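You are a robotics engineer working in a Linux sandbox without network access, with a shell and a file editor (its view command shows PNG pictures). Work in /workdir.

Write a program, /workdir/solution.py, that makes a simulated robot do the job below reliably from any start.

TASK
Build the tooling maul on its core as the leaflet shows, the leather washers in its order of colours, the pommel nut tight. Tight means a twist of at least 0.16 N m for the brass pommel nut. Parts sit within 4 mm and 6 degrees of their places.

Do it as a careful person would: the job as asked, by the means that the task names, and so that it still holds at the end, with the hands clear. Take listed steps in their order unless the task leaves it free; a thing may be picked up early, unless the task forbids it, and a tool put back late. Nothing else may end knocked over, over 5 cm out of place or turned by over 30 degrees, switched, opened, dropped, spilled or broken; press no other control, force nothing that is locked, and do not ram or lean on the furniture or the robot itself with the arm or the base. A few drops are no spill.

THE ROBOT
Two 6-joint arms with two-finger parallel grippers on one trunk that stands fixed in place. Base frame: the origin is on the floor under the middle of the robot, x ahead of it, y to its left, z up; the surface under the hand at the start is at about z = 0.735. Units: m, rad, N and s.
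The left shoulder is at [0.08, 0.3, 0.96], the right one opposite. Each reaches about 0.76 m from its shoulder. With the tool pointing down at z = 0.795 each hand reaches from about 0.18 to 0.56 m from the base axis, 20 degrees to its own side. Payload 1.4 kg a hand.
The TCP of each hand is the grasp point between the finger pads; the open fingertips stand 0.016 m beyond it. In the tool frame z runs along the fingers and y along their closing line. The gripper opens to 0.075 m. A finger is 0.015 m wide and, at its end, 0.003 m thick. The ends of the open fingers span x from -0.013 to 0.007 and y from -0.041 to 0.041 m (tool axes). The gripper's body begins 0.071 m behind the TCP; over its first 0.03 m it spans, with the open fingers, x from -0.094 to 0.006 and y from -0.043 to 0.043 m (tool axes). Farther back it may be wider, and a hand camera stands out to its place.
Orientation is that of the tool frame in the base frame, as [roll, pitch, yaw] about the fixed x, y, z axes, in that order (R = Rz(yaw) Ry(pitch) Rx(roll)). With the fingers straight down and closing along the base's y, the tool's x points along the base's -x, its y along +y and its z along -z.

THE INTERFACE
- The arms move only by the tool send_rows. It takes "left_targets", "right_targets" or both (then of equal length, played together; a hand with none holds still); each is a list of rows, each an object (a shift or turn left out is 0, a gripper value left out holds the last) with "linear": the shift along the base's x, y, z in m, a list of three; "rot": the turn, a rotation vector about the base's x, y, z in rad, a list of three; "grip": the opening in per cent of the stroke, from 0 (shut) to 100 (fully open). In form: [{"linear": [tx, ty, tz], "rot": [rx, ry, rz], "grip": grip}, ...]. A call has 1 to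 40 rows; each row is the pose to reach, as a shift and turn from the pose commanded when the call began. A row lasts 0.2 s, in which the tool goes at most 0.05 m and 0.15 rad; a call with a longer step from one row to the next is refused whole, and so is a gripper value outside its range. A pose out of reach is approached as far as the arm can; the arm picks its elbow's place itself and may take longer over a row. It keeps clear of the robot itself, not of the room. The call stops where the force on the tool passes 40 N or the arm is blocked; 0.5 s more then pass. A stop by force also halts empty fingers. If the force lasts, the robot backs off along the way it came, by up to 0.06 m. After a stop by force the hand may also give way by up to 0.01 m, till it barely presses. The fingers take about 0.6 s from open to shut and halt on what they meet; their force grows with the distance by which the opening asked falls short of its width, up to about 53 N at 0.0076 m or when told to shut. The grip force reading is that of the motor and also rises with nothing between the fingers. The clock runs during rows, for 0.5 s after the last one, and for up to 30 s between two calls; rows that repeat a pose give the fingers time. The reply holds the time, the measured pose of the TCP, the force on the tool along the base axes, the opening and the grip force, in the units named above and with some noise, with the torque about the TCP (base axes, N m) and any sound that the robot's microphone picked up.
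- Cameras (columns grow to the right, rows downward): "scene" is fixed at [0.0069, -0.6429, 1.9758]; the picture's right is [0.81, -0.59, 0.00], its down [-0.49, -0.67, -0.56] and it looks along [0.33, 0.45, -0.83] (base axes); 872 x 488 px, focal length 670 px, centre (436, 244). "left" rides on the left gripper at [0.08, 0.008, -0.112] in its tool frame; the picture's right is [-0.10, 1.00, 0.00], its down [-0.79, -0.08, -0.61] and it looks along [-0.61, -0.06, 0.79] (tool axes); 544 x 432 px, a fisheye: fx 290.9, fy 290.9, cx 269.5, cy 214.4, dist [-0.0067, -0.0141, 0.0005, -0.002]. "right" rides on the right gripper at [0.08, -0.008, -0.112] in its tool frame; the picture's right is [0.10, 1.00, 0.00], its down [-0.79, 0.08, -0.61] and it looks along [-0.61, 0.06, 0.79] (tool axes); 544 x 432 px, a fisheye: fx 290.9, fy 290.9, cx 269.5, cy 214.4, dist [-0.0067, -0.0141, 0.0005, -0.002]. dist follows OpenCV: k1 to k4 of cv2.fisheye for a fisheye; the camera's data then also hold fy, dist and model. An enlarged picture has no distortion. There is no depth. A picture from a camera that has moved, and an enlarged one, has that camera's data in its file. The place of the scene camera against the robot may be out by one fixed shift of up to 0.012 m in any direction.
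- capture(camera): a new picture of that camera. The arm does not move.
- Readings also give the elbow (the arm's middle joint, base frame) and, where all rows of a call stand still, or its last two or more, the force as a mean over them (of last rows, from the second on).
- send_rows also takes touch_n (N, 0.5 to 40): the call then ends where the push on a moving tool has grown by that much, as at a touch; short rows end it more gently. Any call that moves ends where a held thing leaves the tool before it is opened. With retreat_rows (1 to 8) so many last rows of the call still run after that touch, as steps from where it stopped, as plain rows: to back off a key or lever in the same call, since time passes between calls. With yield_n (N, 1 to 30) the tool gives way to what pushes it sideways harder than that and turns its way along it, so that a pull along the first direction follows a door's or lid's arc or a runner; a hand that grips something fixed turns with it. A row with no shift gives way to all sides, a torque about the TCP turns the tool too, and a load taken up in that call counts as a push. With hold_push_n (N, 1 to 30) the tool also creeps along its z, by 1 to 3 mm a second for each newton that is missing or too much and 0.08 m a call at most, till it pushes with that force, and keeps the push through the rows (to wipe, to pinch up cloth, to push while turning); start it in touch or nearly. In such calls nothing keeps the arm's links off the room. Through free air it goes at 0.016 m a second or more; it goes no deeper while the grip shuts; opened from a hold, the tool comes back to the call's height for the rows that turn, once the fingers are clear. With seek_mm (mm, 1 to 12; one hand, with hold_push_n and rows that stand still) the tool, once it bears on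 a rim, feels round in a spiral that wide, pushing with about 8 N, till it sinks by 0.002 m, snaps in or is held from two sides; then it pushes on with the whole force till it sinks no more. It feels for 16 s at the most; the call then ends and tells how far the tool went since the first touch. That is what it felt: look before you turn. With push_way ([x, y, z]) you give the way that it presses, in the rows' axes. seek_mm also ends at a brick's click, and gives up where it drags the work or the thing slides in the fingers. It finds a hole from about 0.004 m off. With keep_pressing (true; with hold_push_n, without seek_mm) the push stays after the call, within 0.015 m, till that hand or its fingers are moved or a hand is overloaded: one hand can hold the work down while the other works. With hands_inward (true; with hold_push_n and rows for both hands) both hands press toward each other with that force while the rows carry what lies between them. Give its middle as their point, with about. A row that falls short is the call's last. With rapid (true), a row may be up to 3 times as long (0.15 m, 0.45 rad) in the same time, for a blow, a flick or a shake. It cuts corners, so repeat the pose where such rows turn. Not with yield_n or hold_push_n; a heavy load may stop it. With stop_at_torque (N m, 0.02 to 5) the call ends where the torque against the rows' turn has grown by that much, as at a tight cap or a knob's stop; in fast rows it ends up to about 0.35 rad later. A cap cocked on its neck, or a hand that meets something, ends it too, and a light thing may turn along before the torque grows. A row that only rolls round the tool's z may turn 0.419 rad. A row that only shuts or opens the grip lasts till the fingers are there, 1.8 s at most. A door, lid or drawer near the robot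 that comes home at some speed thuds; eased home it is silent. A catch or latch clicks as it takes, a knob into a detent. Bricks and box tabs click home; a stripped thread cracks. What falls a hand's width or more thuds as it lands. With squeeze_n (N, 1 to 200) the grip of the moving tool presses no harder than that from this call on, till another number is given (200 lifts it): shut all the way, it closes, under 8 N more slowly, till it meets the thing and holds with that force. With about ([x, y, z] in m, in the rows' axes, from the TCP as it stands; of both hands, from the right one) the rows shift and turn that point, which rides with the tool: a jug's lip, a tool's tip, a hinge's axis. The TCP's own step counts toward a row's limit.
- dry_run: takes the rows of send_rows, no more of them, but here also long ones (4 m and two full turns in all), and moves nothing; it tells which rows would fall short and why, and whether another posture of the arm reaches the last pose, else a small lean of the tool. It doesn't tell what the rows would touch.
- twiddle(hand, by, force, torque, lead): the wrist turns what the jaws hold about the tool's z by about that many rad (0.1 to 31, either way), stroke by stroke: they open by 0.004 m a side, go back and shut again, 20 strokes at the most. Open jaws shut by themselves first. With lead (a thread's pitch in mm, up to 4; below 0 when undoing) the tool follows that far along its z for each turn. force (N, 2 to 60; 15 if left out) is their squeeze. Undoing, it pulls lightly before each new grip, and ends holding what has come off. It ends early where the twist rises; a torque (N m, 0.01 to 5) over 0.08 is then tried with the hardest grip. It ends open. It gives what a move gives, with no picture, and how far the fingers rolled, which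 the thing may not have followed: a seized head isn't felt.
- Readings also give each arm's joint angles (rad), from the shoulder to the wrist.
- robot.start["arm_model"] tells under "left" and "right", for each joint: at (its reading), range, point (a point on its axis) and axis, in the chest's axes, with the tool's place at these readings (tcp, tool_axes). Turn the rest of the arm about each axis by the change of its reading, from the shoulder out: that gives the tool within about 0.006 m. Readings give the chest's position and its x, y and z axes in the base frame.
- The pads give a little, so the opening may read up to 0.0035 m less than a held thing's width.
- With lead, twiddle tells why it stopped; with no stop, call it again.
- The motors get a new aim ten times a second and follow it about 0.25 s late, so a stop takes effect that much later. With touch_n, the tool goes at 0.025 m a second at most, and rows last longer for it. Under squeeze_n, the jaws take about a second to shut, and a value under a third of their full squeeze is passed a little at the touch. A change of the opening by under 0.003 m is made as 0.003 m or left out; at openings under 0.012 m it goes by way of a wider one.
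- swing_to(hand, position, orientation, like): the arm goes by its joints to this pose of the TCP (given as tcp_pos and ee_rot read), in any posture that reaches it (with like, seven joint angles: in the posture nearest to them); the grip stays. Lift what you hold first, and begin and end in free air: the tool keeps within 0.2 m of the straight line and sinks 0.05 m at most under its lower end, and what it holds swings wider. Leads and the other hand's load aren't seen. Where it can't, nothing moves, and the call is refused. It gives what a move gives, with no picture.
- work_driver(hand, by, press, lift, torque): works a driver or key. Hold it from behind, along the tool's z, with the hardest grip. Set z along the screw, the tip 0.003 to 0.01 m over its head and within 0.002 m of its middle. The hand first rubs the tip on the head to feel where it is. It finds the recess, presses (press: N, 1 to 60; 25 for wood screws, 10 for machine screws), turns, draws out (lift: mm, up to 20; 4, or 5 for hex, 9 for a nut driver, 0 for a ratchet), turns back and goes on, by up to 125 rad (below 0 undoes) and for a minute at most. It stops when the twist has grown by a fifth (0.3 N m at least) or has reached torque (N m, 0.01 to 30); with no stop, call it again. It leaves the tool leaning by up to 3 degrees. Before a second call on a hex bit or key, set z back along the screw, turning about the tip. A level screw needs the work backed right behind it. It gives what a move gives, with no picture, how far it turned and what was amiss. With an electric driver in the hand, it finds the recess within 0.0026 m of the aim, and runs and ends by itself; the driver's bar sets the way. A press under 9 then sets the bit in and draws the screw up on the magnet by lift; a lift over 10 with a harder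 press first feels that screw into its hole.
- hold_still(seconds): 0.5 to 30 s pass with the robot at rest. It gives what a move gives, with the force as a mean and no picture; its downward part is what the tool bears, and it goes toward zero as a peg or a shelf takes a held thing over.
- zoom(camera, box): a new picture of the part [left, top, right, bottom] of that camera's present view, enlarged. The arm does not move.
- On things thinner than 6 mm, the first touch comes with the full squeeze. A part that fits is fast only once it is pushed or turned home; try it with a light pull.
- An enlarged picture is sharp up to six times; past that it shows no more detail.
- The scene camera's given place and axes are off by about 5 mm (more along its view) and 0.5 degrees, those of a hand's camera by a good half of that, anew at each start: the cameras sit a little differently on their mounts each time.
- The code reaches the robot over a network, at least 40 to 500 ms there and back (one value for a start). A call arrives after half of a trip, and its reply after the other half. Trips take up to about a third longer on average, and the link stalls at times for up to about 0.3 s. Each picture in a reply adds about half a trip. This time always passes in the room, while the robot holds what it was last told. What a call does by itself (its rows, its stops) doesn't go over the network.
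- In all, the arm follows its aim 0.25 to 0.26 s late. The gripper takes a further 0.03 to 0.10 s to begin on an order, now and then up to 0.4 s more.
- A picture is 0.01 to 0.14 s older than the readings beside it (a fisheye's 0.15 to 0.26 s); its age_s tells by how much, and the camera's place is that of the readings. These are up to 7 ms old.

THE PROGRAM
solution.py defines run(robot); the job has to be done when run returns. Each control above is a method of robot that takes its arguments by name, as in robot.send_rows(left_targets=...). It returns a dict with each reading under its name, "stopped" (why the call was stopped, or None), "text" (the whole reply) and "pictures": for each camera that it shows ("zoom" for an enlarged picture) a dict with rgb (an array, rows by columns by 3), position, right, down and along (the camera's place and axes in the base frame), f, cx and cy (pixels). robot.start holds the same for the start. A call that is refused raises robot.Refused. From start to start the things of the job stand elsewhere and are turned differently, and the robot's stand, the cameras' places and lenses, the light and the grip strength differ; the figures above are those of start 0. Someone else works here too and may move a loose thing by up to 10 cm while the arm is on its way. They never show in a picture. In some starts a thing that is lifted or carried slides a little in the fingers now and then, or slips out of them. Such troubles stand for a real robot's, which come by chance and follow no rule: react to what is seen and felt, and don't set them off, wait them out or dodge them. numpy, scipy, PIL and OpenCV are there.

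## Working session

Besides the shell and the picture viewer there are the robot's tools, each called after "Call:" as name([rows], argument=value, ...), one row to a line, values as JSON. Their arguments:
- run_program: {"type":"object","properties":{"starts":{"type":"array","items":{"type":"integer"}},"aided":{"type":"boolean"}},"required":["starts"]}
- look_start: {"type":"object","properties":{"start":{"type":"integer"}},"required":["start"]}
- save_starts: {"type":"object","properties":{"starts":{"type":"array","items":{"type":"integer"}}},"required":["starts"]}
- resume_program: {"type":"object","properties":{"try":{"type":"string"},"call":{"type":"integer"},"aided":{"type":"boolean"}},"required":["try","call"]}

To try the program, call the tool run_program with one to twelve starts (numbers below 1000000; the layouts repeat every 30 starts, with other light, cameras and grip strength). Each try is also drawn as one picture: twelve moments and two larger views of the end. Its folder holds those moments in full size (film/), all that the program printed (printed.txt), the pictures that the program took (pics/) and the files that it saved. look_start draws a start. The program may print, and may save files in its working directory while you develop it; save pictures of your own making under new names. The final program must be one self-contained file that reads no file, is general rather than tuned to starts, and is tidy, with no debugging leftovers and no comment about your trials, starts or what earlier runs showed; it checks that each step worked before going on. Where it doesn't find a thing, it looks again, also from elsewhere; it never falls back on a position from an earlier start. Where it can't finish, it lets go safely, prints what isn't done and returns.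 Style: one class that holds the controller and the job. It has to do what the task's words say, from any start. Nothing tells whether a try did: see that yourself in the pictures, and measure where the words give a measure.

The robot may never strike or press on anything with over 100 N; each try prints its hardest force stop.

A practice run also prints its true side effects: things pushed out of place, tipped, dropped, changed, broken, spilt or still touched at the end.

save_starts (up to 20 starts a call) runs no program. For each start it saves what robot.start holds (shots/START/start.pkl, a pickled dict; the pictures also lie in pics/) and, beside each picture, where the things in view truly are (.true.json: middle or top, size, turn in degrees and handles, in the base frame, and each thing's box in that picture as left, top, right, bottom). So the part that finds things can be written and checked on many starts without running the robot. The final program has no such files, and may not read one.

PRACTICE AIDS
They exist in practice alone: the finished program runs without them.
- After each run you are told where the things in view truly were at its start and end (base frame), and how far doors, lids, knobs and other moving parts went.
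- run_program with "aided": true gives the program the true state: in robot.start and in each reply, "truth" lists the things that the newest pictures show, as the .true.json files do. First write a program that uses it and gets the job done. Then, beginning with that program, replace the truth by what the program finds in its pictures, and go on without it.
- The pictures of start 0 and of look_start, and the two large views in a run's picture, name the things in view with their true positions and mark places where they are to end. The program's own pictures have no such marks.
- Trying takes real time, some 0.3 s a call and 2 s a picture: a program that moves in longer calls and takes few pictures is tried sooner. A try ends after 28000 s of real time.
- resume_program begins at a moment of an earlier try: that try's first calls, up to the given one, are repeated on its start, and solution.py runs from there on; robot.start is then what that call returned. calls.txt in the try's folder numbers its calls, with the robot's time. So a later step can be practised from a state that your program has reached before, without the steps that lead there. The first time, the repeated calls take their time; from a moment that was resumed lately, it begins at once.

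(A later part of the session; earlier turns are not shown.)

Call:
run_program(starts=[30,31,33,34,36,37])

```text
start 30: the program ran to its end; ended at 1384 s after 1082 calls; force stops 0; side effects: none; picture: runs/029_start30/film.png
truly, at the start (base frame, m): cream maul head middle [0.519, 0.17, 0.777], turned -71.0 degrees; brass guard middle [0.375, -0.313, 0.75], turned -64.0 degrees; black leather washer middle [0.547, 0.086, 0.748], turned 32.0 degrees; burgundy leather washer middle [0.481, -0.13, 0.748], turned 169.0 degrees; tan leather washer middle [0.553, 0.243, 0.748], turned -18.0 degrees; tan leather washer middle [0.314, -0.053, 0.744], turned -110.0 degrees; tan leather washer middle [0.626, 0.203, 0.748], turned 105.0 degrees; burgundy leather washer middle [0.532, -0.375, 0.748], turned 100.0 degrees; black leather washer middle [0.387, 0.121, 0.748], turned -137.0 degrees; tan leather washer middle [0.464, 0.304, 0.748], turned 76.0 degrees; tan leather washer middle [0.35, 0.23, 0.748], turned 76.0 degrees; black leather washer middle [0.626, -0.23, 0.748], turned -97.0 degrees; burgundy leather washer middle [0.374, -0.23, 0.748], turned 110.0 degrees; tan leather washer middle [0.611, 0.302, 0.748], turned -100.0 degrees; tan leather washer middle [0.583, -0.018, 0.748], turned -171.0 degrees; tan leather washer middle [0.32, 0.109, 0.746], turned 159.0 degrees
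truly, at the end (base frame, m): cream maul head middle [0.5, -0.043, 0.801], turned -102.0 degrees; brass guard middle [0.501, -0.043, 0.84], turned -89.0 degrees; black leather washer middle [0.5, -0.043, 0.897], turned 18.0 degrees; burgundy leather washer middle [0.481, -0.13, 0.748], turned 169.0 degrees; tan leather washer middle [0.5, -0.043, 0.881], turned -60.0 degrees; tan leather washer middle [0.5, -0.043, 0.937], turned -74.0 degrees; tan leather washer middle [0.501, -0.043, 0.905], turned 83.0 degrees; burgundy leather washer middle [0.5, -0.043, 0.929], turned 142.0 degrees; black leather washer middle [0.5, -0.043, 0.85], turned -149.0 degrees; tan leather washer middle [0.5, -0.043, 0.874], turned 30.0 degrees; tan leather washer middle [0.5, -0.043, 0.866], turned 51.0 degrees; black leather washer middle [0.5, -0.043, 0.921], turned -83.0 degrees; burgundy leather washer middle [0.5, -0.043, 0.858], turned 117.0 degrees; tan leather washer middle [0.5, -0.043, 0.913], turned -141.0 degrees; tan leather washer middle [0.583, -0.018, 0.748], turned -171.0 degrees; tan leather washer middle [0.5, -0.043, 0.945], turned 113.0 degrees
FAILED 15 <run_path>.Trouble: found no free way for the left arm

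start 31: the program ran to its end; ended at 2906 s after 1715 calls; force stops 0; side effects: maul ply14 is still touched; picture: runs/029_start31/film.png
truly, at the start (base frame, m): cream maul head middle [0.61, 0.137, 0.777], turned -90.0 degrees; brass guard middle [0.661, -0.269, 0.75], turned -62.0 degrees; black leather washer middle [0.377, -0.088, 0.748], turned -87.0 degrees; burgundy leather washer middle [0.363, -0.004, 0.744], turned 65.0 degrees; tan leather washer middle [0.52, 0.345, 0.748], turned -105.0 degrees; tan leather washer middle [0.424, 0.045, 0.748], turned -51.0 degrees; tan leather washer middle [0.634, 0.258, 0.748], turned -173.0 degrees; burgundy leather washer middle [0.408, -0.323, 0.748], turned -36.0 degrees; black leather washer middle [0.425, 0.122, 0.748], turned 147.0 degrees; tan leather washer middle [0.622, -0.059, 0.748], turned -125.0 degrees; tan leather washer middle [0.577, 0.288, 0.748], turned 64.0 degrees; black leather washer middle [0.605, -0.349, 0.748], turned 179.0 degrees; burgundy leather washer middle [0.376, -0.159, 0.748], turned -4.0 degrees; tan leather washer middle [0.675, 0.158, 0.748], turned 58.0 degrees; tan leather washer middle [0.441, -0.047, 0.748], turned -167.0 degrees; tan leather washer middle [0.392, 0.305, 0.748], turned -167.0 degrees
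truly, at the end (base frame, m): cream maul head middle [0.55, 0.007, 0.801], turned -105.0 degrees; brass guard middle [0.55, 0.007, 0.84], turned -33.0 degrees; black leather washer middle [0.55, 0.007, 0.85], turned -119.0 degrees; burgundy leather washer middle [0.363, -0.004, 0.744], turned 65.0 degrees; tan leather washer middle [0.55, 0.007, 0.874], turned -172.0 degrees; tan leather washer middle [0.55, 0.007, 0.881], turned -53.0 degrees; tan leather washer middle [0.634, 0.258, 0.748], turned -173.0 degrees; burgundy leather washer middle [0.55, 0.008, 0.858], turned 12.0 degrees; black leather washer middle [0.55, 0.007, 0.897], turned 110.0 degrees; tan leather washer middle [0.622, -0.059, 0.748], turned -125.0 degrees; tan leather washer middle [0.55, 0.007, 0.913], turned 10.0 degrees; black leather washer middle [0.605, -0.349, 0.748], turned 179.0 degrees; burgundy leather washer middle [0.55, 0.008, 0.889], turned 9.0 degrees; tan leather washer middle [0.675, 0.158, 0.748], turned 58.0 degrees; tan leather washer middle [0.55, 0.007, 0.905], turned -170.0 degrees; tan leather washer middle [0.55, 0.007, 0.866], turned 177.0 degrees
FAILED 12 <run_path>.Trouble: found no place to put the burgundy down

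start 33: the program ran to its end; ended at 307 s after 293 calls; force stops 0; side effects: none; picture: runs/029_start33/film.png
truly, at the start (base frame, m): cream maul head middle [0.311, 0.259, 0.774], turned -132.0 degrees; brass guard middle [0.617, 0.083, 0.75], turned 101.0 degrees; black leather washer middle [0.361, 0.078, 0.748], turned 72.0 degrees; burgundy leather washer middle [0.356, -0.211, 0.748], turned 83.0 degrees; tan leather washer middle [0.622, 0.146, 0.748], turned -96.0 degrees; tan leather washer middle [0.426, -0.007, 0.748], turned 5.0 degrees; tan leather washer middle [0.559, 0.389, 0.748], turned 50.0 degrees; burgundy leather washer middle [0.598, -0.11, 0.748], turned -62.0 degrees; black leather washer middle [0.349, 0.159, 0.748], turned 32.0 degrees; tan leather washer middle [0.488, 0.16, 0.748], turned 39.0 degrees; tan leather washer middle [0.342, 0.344, 0.748], turned -74.0 degrees; black leather washer middle [0.376, -0.063, 0.748], turned -17.0 degrees; burgundy leather washer middle [0.521, -0.029, 0.748], turned 50.0 degrees; tan leather washer middle [0.628, 0.243, 0.748], turned -24.0 degrees; tan leather washer middle [0.439, -0.296, 0.748], turned -67.0 degrees; tan leather washer middle [0.439, 0.396, 0.748], turned 167.0 degrees
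truly, at the end (base frame, m): cream maul head middle [0.5, 0.057, 0.801], turned -169.0 degrees; brass guard middle [0.617, 0.083, 0.75], turned 101.0 degrees; black leather washer middle [0.361, 0.078, 0.748], turned 72.0 degrees; burgundy leather washer middle [0.356, -0.211, 0.748], turned 83.0 degrees; tan leather washer middle [0.622, 0.146, 0.748], turned -96.0 degrees; tan leather washer middle [0.426, -0.007, 0.748], turned 5.0 degrees; tan leather washer middle [0.559, 0.389, 0.748], turned 50.0 degrees; burgundy leather washer middle [0.598, -0.11, 0.748], turned -62.0 degrees; black leather washer middle [0.349, 0.159, 0.748], turned 32.0 degrees; tan leather washer middle [0.488, 0.16, 0.748], turned 39.0 degrees; tan leather washer middle [0.342, 0.344, 0.748], turned -74.0 degrees; black leather washer middle [0.376, -0.063, 0.748], turned -17.0 degrees; burgundy leather washer middle [0.521, -0.029, 0.748], turned 50.0 degrees; tan leather washer middle [0.628, 0.243, 0.748], turned -24.0 degrees; tan leather washer middle [0.439, -0.296, 0.748], turned -67.0 degrees; tan leather washer middle [0.439, 0.396, 0.748], turned 167.0 degrees
FAILED 1 <run_path>.Trouble: found no free way for the left arm

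start 34: the program ran to its end; ended at 2171 s after 1505 calls; force stops 0; side effects: maul ply14 is still touched; picture: runs/029_start34/film.png
truly, at the start (base frame, m): cream maul head middle [0.48, 0.123, 0.777], turned -118.0 degrees; brass guard middle [0.317, -0.069, 0.748], turned -99.0 degrees; black leather washer middle [0.336, 0.127, 0.748], turned -142.0 degrees; burgundy leather washer middle [0.647, -0.094, 0.748], turned 47.0 degrees; tan leather washer middle [0.353, 0.295, 0.748], turned 174.0 degrees; tan leather washer middle [0.407, 0.197, 0.748], turned -5.0 degrees; tan leather washer middle [0.617, -0.003, 0.748], turned 78.0 degrees; burgundy leather washer middle [0.44, -0.101, 0.748], turned -4.0 degrees; black leather washer middle [0.431, 0.306, 0.748], turned 30.0 degrees; tan leather washer middle [0.497, 0.286, 0.748], turned 106.0 degrees; tan leather washer middle [0.631, 0.233, 0.748], turned 91.0 degrees; black leather washer middle [0.46, -0.294, 0.748], turned -160.0 degrees; burgundy leather washer middle [0.365, -0.158, 0.748], turned 54.0 degrees; tan leather washer middle [0.366, 0.032, 0.748], turned -53.0 degrees; tan leather washer middle [0.638, -0.271, 0.748], turned 163.0 degrees; tan leather washer middle [0.552, 0.066, 0.748], turned 81.0 degrees
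truly, at the end (base frame, m): cream maul head middle [0.5, 0.007, 0.801], turned -129.0 degrees; brass guard middle [0.5, 0.007, 0.84], turned -117.0 degrees; black leather washer middle [0.5, 0.007, 0.85], turned -138.0 degrees; burgundy leather washer middle [0.647, -0.094, 0.748], turned 47.0 degrees; tan leather washer middle [0.5, 0.007, 0.913], turned 136.0 degrees; tan leather washer middle [0.5, 0.007, 0.866], turned -57.0 degrees; tan leather washer middle [0.617, -0.003, 0.748], turned 78.0 degrees; burgundy leather washer middle [0.5, 0.007, 0.858], turned -48.0 degrees; black leather washer middle [0.501, 0.007, 0.921], turned -12.0 degrees; tan leather washer middle [0.5, 0.007, 0.881], turned 78.0 degrees; tan leather washer middle [0.5, 0.007, 0.905], turned 65.0 degrees; black leather washer middle [0.5, 0.007, 0.897], turned -157.0 degrees; burgundy leather washer middle [0.5, 0.007, 0.889], turned 25.0 degrees; tan leather washer middle [0.5, 0.007, 0.874], turned -57.0 degrees; tan leather washer middle [0.638, -0.271, 0.748], turned 163.0 degrees; tan leather washer middle [0.552, 0.066, 0.748], turned 81.0 degrees
FAILED 12 <run_path>.Trouble: something is in the way of the right hand

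start 36: the program ran to its end; ended at 544 s after 505 calls; force stops 0; side effects: maul ply15 is still touched; picture: runs/029_start36/film.png
truly, at the start (base frame, m): cream maul head middle [0.476, 0.082, 0.777], turned -59.0 degrees; brass guard middle [0.624, -0.181, 0.75], turned 149.0 degrees; black leather washer middle [0.351, -0.134, 0.748], turned -22.0 degrees; burgundy leather washer middle [0.573, -0.381, 0.748], turned 137.0 degrees; tan leather washer middle [0.489, 0.32, 0.748], turned 23.0 degrees; tan leather washer middle [0.548, -0.242, 0.748], turned 158.0 degrees; tan leather washer middle [0.478, -0.123, 0.748], turned -13.0 degrees; burgundy leather washer middle [0.34, -0.289, 0.748], turned -103.0 degrees; black leather washer middle [0.582, -0.086, 0.748], turned 132.0 degrees; tan leather washer middle [0.578, -0.028, 0.748], turned 66.0 degrees; tan leather washer middle [0.48, 0.225, 0.748], turned 163.0 degrees; black leather washer middle [0.363, -0.228, 0.748], turned -142.0 degrees; burgundy leather washer middle [0.637, -0.303, 0.748], turned 179.0 degrees; tan leather washer middle [0.647, 0.232, 0.748], turned 178.0 degrees; tan leather washer middle [0.518, -0.319, 0.748], turned 60.0 degrees; tan leather washer middle [0.353, 0.168, 0.748], turned -48.0 degrees
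truly, at the end (base frame, m): cream maul head middle [0.5, -0.043, 0.801], turned -72.0 degrees; brass guard middle [0.499, -0.043, 0.84], turned 168.0 degrees; tan leather washer middle [0.489, 0.32, 0.748], turned 23.0 degrees; tan leather washer middle [0.478, -0.123, 0.748], turned -13.0 degrees; burgundy leather washer middle [0.34, -0.289, 0.748], turned -103.0 degrees; black leather washer middle [0.582, -0.086, 0.748], turned 132.0 degrees; tan leather washer middle [0.578, -0.028, 0.748], turned 66.0 degrees; tan leather washer middle [0.48, 0.225, 0.748], turned 163.0 degrees; black leather washer middle [0.557, -0.161, 0.748], turned -141.0 degrees; tan leather washer middle [0.647, 0.232, 0.748], turned 178.0 degrees; tan leather washer middle [0.353, 0.168, 0.748], turned -48.0 degrees; burgundy leather washer middle [0.339, 0.049, 0.748], turned -17.0 degrees; black leather washer middle [0.417, 0.036, 0.815], turned -101.0 degrees; brass pommel nut middle [0.318, 0.105, 0.753], turned 171.0 degrees; steel maul core middle [0.5, -0.043, 0.868], turned -90.0 degrees; maul project board middle [0.5, -0.043, 0.752], turned -90.0 degrees
FAILED 2 <run_path>.Trouble: something is in the way of the right hand

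start 37: the program ran to its end; ended at 1274 s after 942 calls; force stops 0; side effects: none; picture: runs/029_start37/film.png
truly, at the start (base frame, m): cream maul head middle [0.417, 0.313, 0.777], turned 6.0 degrees; brass guard middle [0.573, -0.099, 0.75], turned 118.0 degrees; black leather washer middle [0.484, 0.315, 0.748], turned 145.0 degrees; burgundy leather washer middle [0.326, -0.258, 0.748], turned 3.0 degrees; tan leather washer middle [0.422, 0.201, 0.748], turned 170.0 degrees; tan leather washer middle [0.339, -0.199, 0.748], turned 78.0 degrees; tan leather washer middle [0.593, 0.284, 0.748], turned -58.0 degrees; burgundy leather washer middle [0.62, -0.35, 0.748], turned 109.0 degrees; black leather washer middle [0.468, 0.095, 0.748], turned -108.0 degrees; tan leather washer middle [0.621, 0.008, 0.748], turned 45.0 degrees; tan leather washer middle [0.571, 0.2, 0.748], turned -179.0 degrees; black leather washer middle [0.351, -0.124, 0.748], turned 171.0 degrees; burgundy leather washer middle [0.322, -0.325, 0.747], turned 39.0 degrees; tan leather washer middle [0.633, 0.227, 0.748], turned 85.0 degrees; tan leather washer middle [0.62, -0.289, 0.748], turned -178.0 degrees; tan leather washer middle [0.544, 0.05, 0.748], turned -131.0 degrees
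truly, at the end (base frame, m): cream maul head middle [0.5, -0.044, 0.801], turned -35.0 degrees; brass guard middle [0.5, -0.043, 0.84], turned 158.0 degrees; black leather washer middle [0.484, 0.315, 0.748], turned 145.0 degrees; burgundy leather washer middle [0.326, -0.258, 0.748], turned 3.0 degrees; tan leather washer middle [0.5, -0.043, 0.866], turned 174.0 degrees; tan leather washer middle [0.339, -0.199, 0.748], turned 78.0 degrees; tan leather washer middle [0.593, 0.284, 0.748], turned -58.0 degrees; burgundy leather washer middle [0.62, -0.35, 0.748], turned 109.0 degrees; black leather washer middle [0.468, 0.095, 0.748], turned -108.0 degrees; tan leather washer middle [0.621, 0.008, 0.748], turned 45.0 degrees; tan leather washer middle [0.571, 0.2, 0.748], turned -179.0 degrees; black leather washer middle [0.577, -0.121, 0.748], turned 159.0 degrees; burgundy leather washer middle [0.322, -0.325, 0.747], turned 39.0 degrees; tan leather washer middle [0.633, 0.227, 0.748], turned 85.0 degrees; tan leather washer middle [0.62, -0.289, 0.748], turned -178.0 degrees; tan leather washer middle [0.544, 0.05, 0.748], turned -131.0 degrees
FAILED 5 <run_path>.Trouble: something is in the way of the right hand
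```

```bash
cd /workdir; ls; wc -l src/*.py dev/*.py; ls runs | tail -20
```

```text
__pycache__
build.sh
dev
pics
runs
shots
solution.py
src
start0
tmp
    81 src/a_head.py
   213 src/b_geometry.py
   208 src/c_vision.py
   171 src/d_arms.py
   199 src/e_find.py
   157 src/f_pick.py
   186 src/g_core.py
    43 src/h_main.py
    29 dev/cal2.py
    35 dev/calib_study.py
    22 dev/dbg.py
    22 dev/det_study.py
    26 dev/dims.py
    39 dev/dims2.py
    25 dev/finger_study.py
    18 dev/lib.py
    13 dev/mat_study.py
    33 dev/model_study.py
     8 dev/t_all.py
    11 dev/t_hand.py
    25 dev/t_id.py
    12 dev/t_nut1.py
    29 dev/t_nut2.py
    39 dev/t_nut3.py
    21 dev/t_nut4.py
    14 dev/t_nut5.py
     8 dev/t_pick.py
     8 dev/t_stack.py
    19 dev/t_step.py
    18 dev/t_survey.py
    79 dev/tail_common.py
   178 dev/vis.py
  1989 total
015_start6
016_start6
017_start6
018_start10
019_start10
020_start10
021_start10
022_start10
023_start10
024_start10
025_start10
026_start10
027_start10
028_start10
029_start30
029_start31
029_start33
029_start34
029_start36
029_start37
```

```bash
cd /workdir; cat src/a_head.py src/b_geometry.py
```

```text
"""Builds the tooling maul on its core: head, guard, leather washers and the pommel nut.

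Poses are 4 x 4 frames in the base frame. The arms' readings are off by unknown joint offsets,
which the program works out from the parts that lie flat on the mat; all else uses the poses
so corrected. Parts are found by laying their outlines on the edges in enlarged pictures.
"""
from types import SimpleNamespace as Rec

import cv2
import numpy as np
from scipy.optimize import least_squares
from scipy.spatial.transform import Rotation

UP = np.array([0.0, 0.0, 1.0])
TABLE_Z = 0.735
MAT_Z = TABLE_Z + 0.009
JOINTS = [0, 1, 3, 4, 5, 6]
STROKE = 0.075
HOVER = 0.065
HAND_LENGTH = 0.19

HALF_HANDLE = ["black", "burgundy", "tan", "tan", "tan", "burgundy", "black", "tan"]
LEAFLET = ["head", "guard", *HALF_HANDLE, *HALF_HANDLE[::-1], "nut"]
LEATHERS = ("black", "burgundy", "tan")

# log R/G and log G/B of each part's top
COLOURS = {"black": (0.08, 0.11), "burgundy": (0.63, 0.13), "tan": (0.38, 0.75),
           "guard": (0.22, 0.75), "nut": (0.27, 0.82), "head": (0.1, 0.18), "stand": (0.1, 0.12)}


def shape(profile, creases=(), rings=()):
    """A turned part, from (radius, height over its middle) pairs in mm.

    Creases are those corners of the profile that show as edges, rings the edges on its top."""
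    profile = np.array(profile) * 1e-3
    return Rec(profile=profile, creases=creases, rings=np.reshape(rings, (-1, 2)) * 1e-3,
               radius=profile[:, 0].max(), foot=-profile[0, 1], top=profile[-1, 1], reach=np.hypot(*profile.T).max())


SHAPES = {
    "washer": shape([(16.15, -4), (16.75, -3.4), (16.75, 3.4), (16.15, 4)], [2, 3], [(6.43, 3.4)]),
    "guard": shape([(23, -6), (24, -5), (24, 1.9), (16.8, 6)], [2, 3], [(6.47, 5.6)]),
    "head": shape([(25.5, -33), (27.5, -31), (27.5, 31), (25.5, 33)], [1, 2, 3], [(6.4, 32.6)]),
    "nut": shape([(16.7, -11.6), (17.7, -10.9), (18.05, -9.2), (18.05, 1.9), (17.7, 3.8), (17, 4.6), (13.1, 9), (10.6, 10.1),
                  (5.8, 11), (1, 11.7)], [4]),
    "stand": shape([(51.5, -9.7), (51.5, 8.7), (50.5, 9.7)], rings=[(25, 14.4)]),
}
FLANGE_TOP = 0.0241
CORE_TOP = 0.2475
PITCH = 0.0015
NUT_MOUTH = 0.007  # how far the nut goes over the tip before its thread takes
CORE_RADII = np.array([(-20, 6), (-17, 4.8), (-2, 4.8), (0, 3.8)]).T * 1e-3  # by height from the tip

# The outer edge of a finger as its hand's camera sees it: x, distance from the pad, z.
FINGER_EDGE = np.array([(6, 0.3, 16.5), (6, 2.2, 16.4), (6, 3.2, 14.8), (6, 7.5, -10.5), (6, 16.3, -32.4)]) * 1e-3

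# Balls that fill a finger (x, distance from the pad, z, radius) and the rest of a hand (x, y, z, radius).
FINGER_BALLS = np.array([(3.5, 1.5, 14, 2.2), (-1.5, 1.5, 14, 2.2), (-1, 2, 4, 6.5), (-3, 4, -12, 10), (-16, 2, -8, 8),
                         (-7, 8, -30, 14), (-32, 4, -26, 11), (-10, 12, -54, 17), (-48, 7, -48, 17),
                         (-72, 8, -57, 14), (-90, 8, -60, 12)]) * 1e-3
HAND_BALLS = np.array([*((x, y, -86, 20) for x in (-76, -44, -12) for y in (-25, 0, 25)), (-44, 0, -125, 36),
                       (-44, 0, -170, 36), (5, 0, -118, 9), (30, 0, -118, 9), (55, 0, -118, 9), (87, 0, -119, 19)]) * 1e-3

# Per kind of part: the point of the pads (x, z) that goes on its axis, and that point's height over its foot;
# the tool's best tilt, the squeeze (N), the opening for taking it, and how far back the hand stands to see it whole.
GRIPS = {"washer": Rec(pad=(0.0035, 0.014), height=0.0057, tilt=0.78, squeeze=20, opening=0.0475, back=0),
         "guard": Rec(pad=(0.0035, 0.014), height=0.0057, tilt=0.78, squeeze=35, opening=0.062, back=0),
         "nut": Rec(pad=(0.002, 0.011), height=0.009, tilt=0.85, squeeze=40, opening=0.05, back=0.01),
         "head": Rec(pad=(-0.002, 0.005), height=0.05, tilt=1.1, squeeze=45, opening=0.075, back=0.05)}
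PIVOTS = (0, -0.15, 0.15, -0.3, 0.3, -0.5, 0.5)
TURNING_GRIP = Rec(pad=(0, 0.008), height=0.0095, squeeze=20, opening=0.05)
TWIST = 0.28  # N m; well over the 0.16 that is asked, as the reading holds the joints' friction too

# What to look for in a wide picture: the shapes, the height and radii of their rims, and how many at most.
CLUES = [(("guard",), 0.009, (0.0065, 0.017, 0.024), 1), (("guard", "washer", "nut"), 0.007, (0.0065, 0.017), 14),
         (("guard", "washer", "nut"), 0.012, (0.018,), 2), (("head",), 0.066, (0.0065, 0.026), 2), (("stand",), 0.022, (0.025, 0.05), 1)]

# Poses of the left hand for looking over the mat (x, y, z, yaw, tilt); the right hand mirrors them.
LOOKOUTS = [(0.33, 0.3, 0.93, 0.0, 0.2), (0.33, 0.25, 0.93, -1.0, 0.2), (0.33, 0.3, 0.87, -0.4, 0.55),
            (0.5, 0.3, 0.9, -0.5, 0.25), (0.38, 0.14, 0.98, -0.6, 0.3), (0.45, 0.36, 0.88, 0.4, 0.3)]


def unit(v):
    return v / np.linalg.norm(v, axis=-1, keepdims=True)


def length(v):
    return np.linalg.norm(v, axis=-1)


def angle(a, b):
    return np.arccos(np.clip((unit(a) * unit(b)).sum(-1), -1, 1))


def turn(vector):
    return Rotation.from_rotvec(vector).as_matrix()


def rotvec(R):
    return Rotation.from_matrix(R).as_rotvec()


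def frame(R=np.eye(3), p=(0, 0, 0)):
    T = np.zeros((*np.broadcast_shapes(np.shape(R)[:-2], np.shape(p)[:-1]), 4, 4))
    T[..., :3, :3], T[..., :3, 3], T[..., 3, 3] = R, p, 1
    return T


def apply(T, p):
    return (T[..., :3, :3] @ np.asarray(p)[..., None])[..., 0] + T[..., :3, 3]


def inverse(T):
    return np.linalg.inv(T)


def shifted(T, by):
    return frame(p=by) @ T


def above(tool, height):
    """The tool raised by this much, square to the fingers' closing line."""
    across = tool[..., :3, 1]
    return shifted(tool, height * unit(UP - across * across[..., 2:]))


def moved(T, shift, spin):
    return frame(turn(spin) @ T[:3, :3], T[:3, 3] + shift)


def difference(A, B):
    """The shift and the turn that take frame B to frame A."""
    return A[..., :3, 3] - B[..., :3, 3], rotvec(A[..., :3, :3] @ B[..., :3, :3].swapaxes(-1, -2))


def between(A, B, step):
    """Frames from A (left out) to B, at most step metres and 3.3 step radians apart."""
    shift, spin = difference(B, A)
    n = int(max(length(shift), length(spin) / 3.3) / step) + 1
    share = np.arange(1, n + 1)[:, None] / n
    return moved(A, share * shift, share * spin)


def thinned(poses, step):
    """Some of a row of frames, the last among them, about step metres or 3.3 step radians apart."""
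    shift, spin = difference(poses[1:], poses[:-1])
    way = np.r_[0, np.cumsum(np.maximum(length(shift), length(spin) / 3.3))]
    kept = [len(poses) - 1]
    while kept[-1] > 0:
        kept.append(min(np.searchsorted(way, way[kept[-1]] - step), kept[-1] - 1))
    return poses[kept[::-1]]


def seat(centre, axis, yaw):
    """The frame of a turned part, z along its axis and x roughly along the heading yaw."""
    lean = np.cross(UP, axis)
    lean = lean / (length(lean) + 1e-12) * angle(UP, axis)
    return frame(turn(lean) @ turn(np.multiply.outer(yaw, UP)), centre)


def pointing(tilt):
    """The tool's axes with the fingers down, leant forward along x by tilt."""
    return turn(np.multiply.outer(np.pi - tilt, [0, 1, 0]))


def circle(centre, axis, radius, n):
    t = np.linspace(0, 2 * np.pi, n, endpoint=False)
    return apply(seat(centre, axis, t), [radius, 0, 0])


def leanings(most):
    """Directions about 0.3 rad apart, up to this far from the vertical."""
    rings = [circle(np.cos(t) * UP, UP, np.sin(t), int(20 * np.sin(t)) + 1) for t in np.arange(0, most + 0.01, 0.26)]
    return np.vstack(rings)


def chain(arm, q):
    """For rows of joint angles: the tool's frames, and the joints' points and axes."""
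    T, points, axes = frame(p=np.zeros((len(q), 3))), [], []
    for point, axis, by in zip(arm.points, arm.axes, (q - arm.at).T):
        points.append(apply(T, point))
        axes.append(T[:, :3, :3] @ axis)
        R = turn(np.outer(by, axis))
        T = T @ frame(R, point - R @ point)
    return T @ arm.tool, np.stack(points, 1), np.stack(axes, 1)


def posture(arm, poses):
    """The joint readings at these true poses, and whether each pose is within reach."""
    low, high = (arm.limits + [0.04, -0.04]).T
    poses = shifted(poses, -base_shift(arm, arm.offsets))
    q = np.tile(arm.at, (len(poses), 1))
    q[:, 0] = -bearing(arm, poses[:, :3, 3])
    for _ in range(40):
        T, points, axes = chain(arm, q + arm.offsets[:6])
        shift, spin = difference(poses, T)
        error = np.c_[shift, 0.2 * spin]
        if length(error).max() < 1e-5:
            break
        J = np.concatenate([np.cross(axes, T[:, None, :3, 3] - points), 0.2 * axes], axis=2)
        step = np.linalg.solve(J @ J.swapaxes(1, 2) + 1e-4 * np.eye(6), J @ error[..., None])[..., 0]
        q = np.clip(q + step / np.maximum(np.abs(step).max(1, keepdims=True) / 0.4, 1), low, high)
    return q, length(error) < 3e-4


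def bearing(arm, p):
    out = p - arm.points[0]
    return np.arctan2(out[..., 1], out[..., 0])


def base_shift(arm, offsets):
    """An arm's offsets are those of its six joints, and that of the tool's place in the starting posture."""
    return offsets[6:] + arm.tool[:3, 3] - chain(arm, arm.at[None] + offsets[:6])[0][0, :3, 3]


def correction(arm, q, offsets):
    """What takes a frame as it is read at these joint angles to where it truly is."""
    rows = np.atleast_2d(q)
    true = shifted(chain(arm, rows + offsets[:6])[0], base_shift(arm, offsets))
    return (true @ inverse(chain(arm, rows)[0])).reshape(*np.shape(q)[:-1], 4, 4)


def tool_poses(arm, q):
    """Where the tool truly is at rows of joint readings."""
    return shifted(chain(arm, q + arm.offsets[:6])[0], base_shift(arm, arm.offsets))


def arm_balls(arm, q, opening):
    """For rows of joint readings, the centres of balls that fill the arm and what it holds; and their radii."""
    finger = FINGER_BALLS + [0, opening / 2, 0, 0]
    balls = [finger, finger * [1, -1, 1, 1], HAND_BALLS]
    if arm.load:
        balls.append([*inverse(arm.load.hold)[:3, 3], arm.load.form.reach])
    balls = np.vstack(balls)
    tools, joints, axes = chain(arm, q + arm.offsets[:6])
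    forearm = np.linspace(joints[:, 2], joints[:, 3], 8, axis=1)
    motor = joints[:, 4:5] + 0.03 * axes[:, 4:5]
    centres = np.concatenate([apply(tools[:, None], balls[:, :3]), forearm, motor], axis=1)
    return centres + base_shift(arm, arm.offsets), np.r_[balls[:, 3], [0.042] * 9]


def planned_hold(form, grip, tilts):
    """The tool's frames in the frame of a part that it holds at these tilts."""
    R = pointing(tilts)
    return frame(R, UP * (grip.height - form.foot) - R @ [grip.pad[0], 0, grip.pad[1]])


def heading(tool):
    """The yaw in which the tool faces, square to the fingers' closing line."""
    return np.arctan2(-tool[..., 0, 1], tool[..., 1, 1])


def backed(tool, by):
    """The tool drawn back level by this much."""
    yaw = heading(tool)
    return shifted(tool, -by * np.stack([np.cos(yaw), np.sin(yaw), 0 * yaw], -1))


def pressing(tool, by):
    """An aim that makes the soft wrist bear down on what holds the tool in this pose, without pushing it away."""
    return tool @ frame(turn([0, by / HAND_LENGTH, 0]), [by, 0, 0])


def arc(hold, centres, yaws):
    """The tool's poses that take an upright part from one centre and yaw to another."""
    n = int(abs(yaws[1] - yaws[0]) / 0.12) + 2
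    return seat(np.linspace(*centres, n), UP, np.linspace(*yaws, n))[1:] @ hold


def sweep(arm, centre, hold):
    """The first and last yaw between which the arm can turn an upright part clockwise."""
    yaws = bearing(arm, centre) + np.radians(np.arange(-70, 71, 5))
    reachable = np.r_[False, posture(arm, seat(centre, UP, yaws) @ hold)[1], False]
    middle = len(reachable) // 2
    ahead, behind = (max(np.argmin(side) - 2, 0) for side in (reachable[middle:], reachable[middle::-1]))
    return yaws[middle - 1 + ahead], yaws[middle - 1 - behind]


def hold_of(part, tool):
    """The tool's frame in that frame of a part whose y lies along the fingers' closing line."""
    hold = inverse(seat(part.centre, part.axis, 0.0)) @ tool
    return frame(turn(UP * -heading(hold))) @ hold


def swung(part, tool, pivots):
    """The centres and axes that a part has after swinging by these angles round the fingers' closing line."""
    return [(part.centre, turn(by * tool[:3, 1]) @ part.axis) for by in pivots]


def distance_outside(*overs):
    """The distance from a box or post, given by how far a point lies beyond each of its faces."""
    overs = np.stack(np.broadcast_arrays(*overs), -1)
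    return length(np.maximum(overs, 0)) + np.minimum(overs.max(-1), 0)
```

```bash
cd /workdir; cat src/d_arms.py
```

```text
class Trouble(Exception):
    """A step did not work."""


class MaulBuilder:
    """The controller of both arms and the job."""

    def __init__(self, robot):
        self.robot = robot
        self.arms = [self.make_arm("left", 1), self.make_arm("right", -1)]
        self.note(robot.start)
        for arm in self.arms:
            arm.command = arm.read
            arm.mount = inverse(arm.read) @ camera_frame(robot.start["pictures"][arm.name])
        self.sightings = []
        self.wide_views = []
        self.parts = []
        self.stand = None
        self.mat = None
        self.mat_z = MAT_Z
        self.built = []
        self.tight = False
        self.setbacks = 0

    # ---- arms

    def make_arm(self, name, side):
        start = self.robot.start
        model, chest = start["arm_model"][name], np.array(start["chest position"])
        at, limits, points, axes = (np.array(model[key])[JOINTS] for key in ("at", "range", "point", "axis"))
        return Rec(name=name, side=side, at=at, limits=limits, points=points + chest, axes=unit(axes),
                   tool=frame(turn(rotvec(np.transpose(model["tool_axes"]))), model["tcp"] + chest),
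                   lens=view_of(start["pictures"][name], frame()), camera_shift=np.zeros(3), offsets=np.zeros(9),
                   lead=np.zeros((2, 3)), core_shift=np.zeros(3), load=None)

    def note(self, reply):
        """Takes over the readings of a reply."""
        for arm in self.arms:
            if f"{arm.name}_tcp_pos" in reply:
                axes = Rotation.from_euler("xyz", reply[f"{arm.name}_ee_rot"]).as_matrix()
                arm.read = frame(axes, reply[f"{arm.name}_tcp_pos"])
                arm.q = np.array(reply[f"{arm.name}_joint angles"])[JOINTS]
                arm.opening = reply[f"{arm.name}_grip_width"]
                arm.force = np.array(reply[f"{arm.name}_contact_force"])
        return reply

    def pose(self, arm):
        """Where the tool truly is."""
        return correction(arm, arm.q, arm.offsets) @ arm.read

    def other(self, arm):
        return self.arms[arm is self.arms[0]]

    def send(self, arm, poses, opening=None, step=0.035, rest=1, **options):
        """Takes the arm through these true poses. Tells why it was stopped, if it was."""
        aims = [moved(pose, *arm.lead) for pose in poses]
        stops = [arm.command, *(chain(arm, posture(arm, np.array(aims))[0])[0] if aims else [arm.command])]
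        rows = np.vstack([between(A, B, step) for A, B in zip(stops, stops[1:])] + [stops[-1:]] * rest)
        grip = {} if opening is None else {"grip": float(min(opening / STROKE, 1) * 100)}
        for first in range(0, len(rows), 40):
            batch = rows[first:first + 40]
            targets = [{"linear": shift.tolist(), "rot": spin.tolist(), **grip}
                       for shift, spin in zip(*difference(batch, arm.command))]
            stopped = self.note(self.robot.send_rows(**{f"{arm.name}_targets": targets}, **options))["stopped"]
            arm.command = arm.read if stopped else batch[-1]
            self.debug_send(arm, stopped)
            if stopped:
                return stopped
        return None

    def grip(self, arm, opening, **options):
        self.send(arm, [], opening, rest=0, **options)

    def move(self, arm, poses, **options):
        stopped = self.send(arm, poses, **options)
        if stopped:
            raise Trouble(f"the {arm.name} arm was stopped: {stopped}")

    def settle(self, arm, goal, tolerance):
        """Brings the tool to a pose close by, aiming past it where friction or a load holds the arm back.

        It always comes slowly from above, so that the friction stays the same when it goes on down."""
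        for _ in range(5):
            self.move(arm, shifted(goal, np.outer([7, 7, 5.5, 4, 3, 2, 1, 0], UP) * 1e-3), step=0.012)
            miss = np.array(difference(goal, self.pose(arm)))
            if length(arm.lead[0] + miss[0]) > (0.018 if arm.load else 0.009):
                raise Trouble(f"something is in the way of the {arm.name} hand")
            off = length(miss * [[1, 1, 0.5], [1, 1, 0.5]]) > [tolerance, 0.012]
            if not off.any():
                return
            arm.lead = arm.lead + 0.9 * miss * off[:, None]

    # ---- keeping clear

    def stack_top(self):
        return self.mat_z + FLANGE_TOP + sum(part.form.foot + part.form.top for part in self.built)

    def posts(self, but):
        """The things on the mat as upright cylinders: x, y, radius, top."""
        posts = []
        for part in self.parts:
            if part is not but:
                sine = np.sin(angle(part.axis, UP))
                posts.append([*part.centre[:2], part.form.radius + part.form.top * sine + 0.001,
                              part.centre[2] + part.form.top + part.form.radius * sine + 0.001])
        if self.stand:
            stand = self.stand.centre[:2]
            posts += [[*stand, 0.053, self.mat_z + FLANGE_TOP], [*stand, 0.009, self.mat_z + CORE_TOP + 0.002]]
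            posts += [[*stand, part.form.radius + 0.001, part.centre[2] + part.form.top] for part in self.built]
        return np.reshape(posts, (-1, 4))

    def room(self, arm, poses, opening, but=None):
        """For each pose, the room that the arm has there: below 0 where it would touch or cannot reach."""
        q, reachable = posture(arm, poses)
        points, radii = arm_balls(arm, q, opening)
        other = self.other(arm)
        its_points, its_radii = arm_balls(other, other.q[None], other.opening)
        posts = self.posts(but)
        gaps = distance_outside(length(points[:, :, None, :2] - posts[:, :2]) - posts[:, 2],
                                points[:, :, None, 2] - posts[:, 3]).min(-1, initial=1)
        gaps = np.minimum(gaps, (length(points[:, :, None] - its_points) - its_radii - 0.01).min(-1))
        if self.mat:
            ahead, aside, _ = np.moveaxis(apply(inverse(self.mat.frame), points), -1, 0)
            beyond, beside, z = ahead - self.mat.half[0], np.abs(aside) - self.mat.half[1], points[..., 2]
            rail = distance_outside(-beyond, z - self.mat_z - 0.027)
            leaflet = distance_outside(0.035 - beyond, z - self.mat_z - 0.3)
            others = distance_outside(0.03 - beside, z - self.mat_z - 0.035)
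            gaps = np.min([gaps, rail, leaflet, others], axis=0)
            ground = np.minimum(distance_outside(np.abs(ahead) - self.mat.half[0], beside, z - self.mat_z), z - TABLE_Z)
        else:
            ground = points[..., 2] - self.mat_z
        ground = np.where((radii < 0.008) & (ground > radii - 0.001), 1, ground)
        return np.where(reachable, (np.minimum(gaps, ground) - radii).min(1), -1)

    def station(self, arm, heading, radius, z, tilt):
        """A pose that faces away from the arm's own base."""
        facing = seat([*arm.points[0, :2], z], UP, heading)
        return facing @ frame(pointing(tilt), [radius, 0, 0])

    def route(self, arm, goal):
        """True poses that take the arm to the goal with room to spare, or None."""
        start = self.pose(arm)
        ends = [T[:3, 3] for T in (start, goal)]
        over = [shifted(T, UP * max(0.87 - T[2, 3], 0.02)) for T in (start, goal)]
        back = [self.station(arm, bearing(arm, p), 0.3, max(p[2], 0.9), 0.5) for p in ends]
        ways = [[], over[:1], over[1:], over, back[1:], back[:1], [over[0], back[1]], [back[0], over[1]], back,
                [over[0], *back], [*back, over[1]], [over[0], *back, over[1]]]
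        need = min(0.012, 0.8 * self.room(arm, np.array([start, goal]), arm.opening).min() - 0.001)
        for way in ways:
            stops, reachable = posture(arm, np.array([*way, goal]))
            if reachable.all():
                stops = [arm.q, *stops]
                q = np.vstack([np.linspace(a, b, int(np.abs(b - a).max() / 0.03) + 2)[1:] for a, b in zip(stops, stops[1:])])
                poses = tool_poses(arm, q)
                if self.room(arm, poses, arm.opening).min() >= need:
                    return thinned(poses, 0.03)
        return None

    def travel(self, arm, goal):
        """Takes the arm to a pose through free air."""
        path = self.route(arm, goal)
        if path is None:
            raise Trouble(f"found no free way for the {arm.name} arm")
        self.move(arm, path[1:])

    def park(self, arm):
        goal = self.station(arm, 0.2 * arm.side, 0.28, 0.93, 0.4)
        if length(difference(goal, self.pose(arm))[0]) > 0.02:
            self.travel(arm, goal)
```

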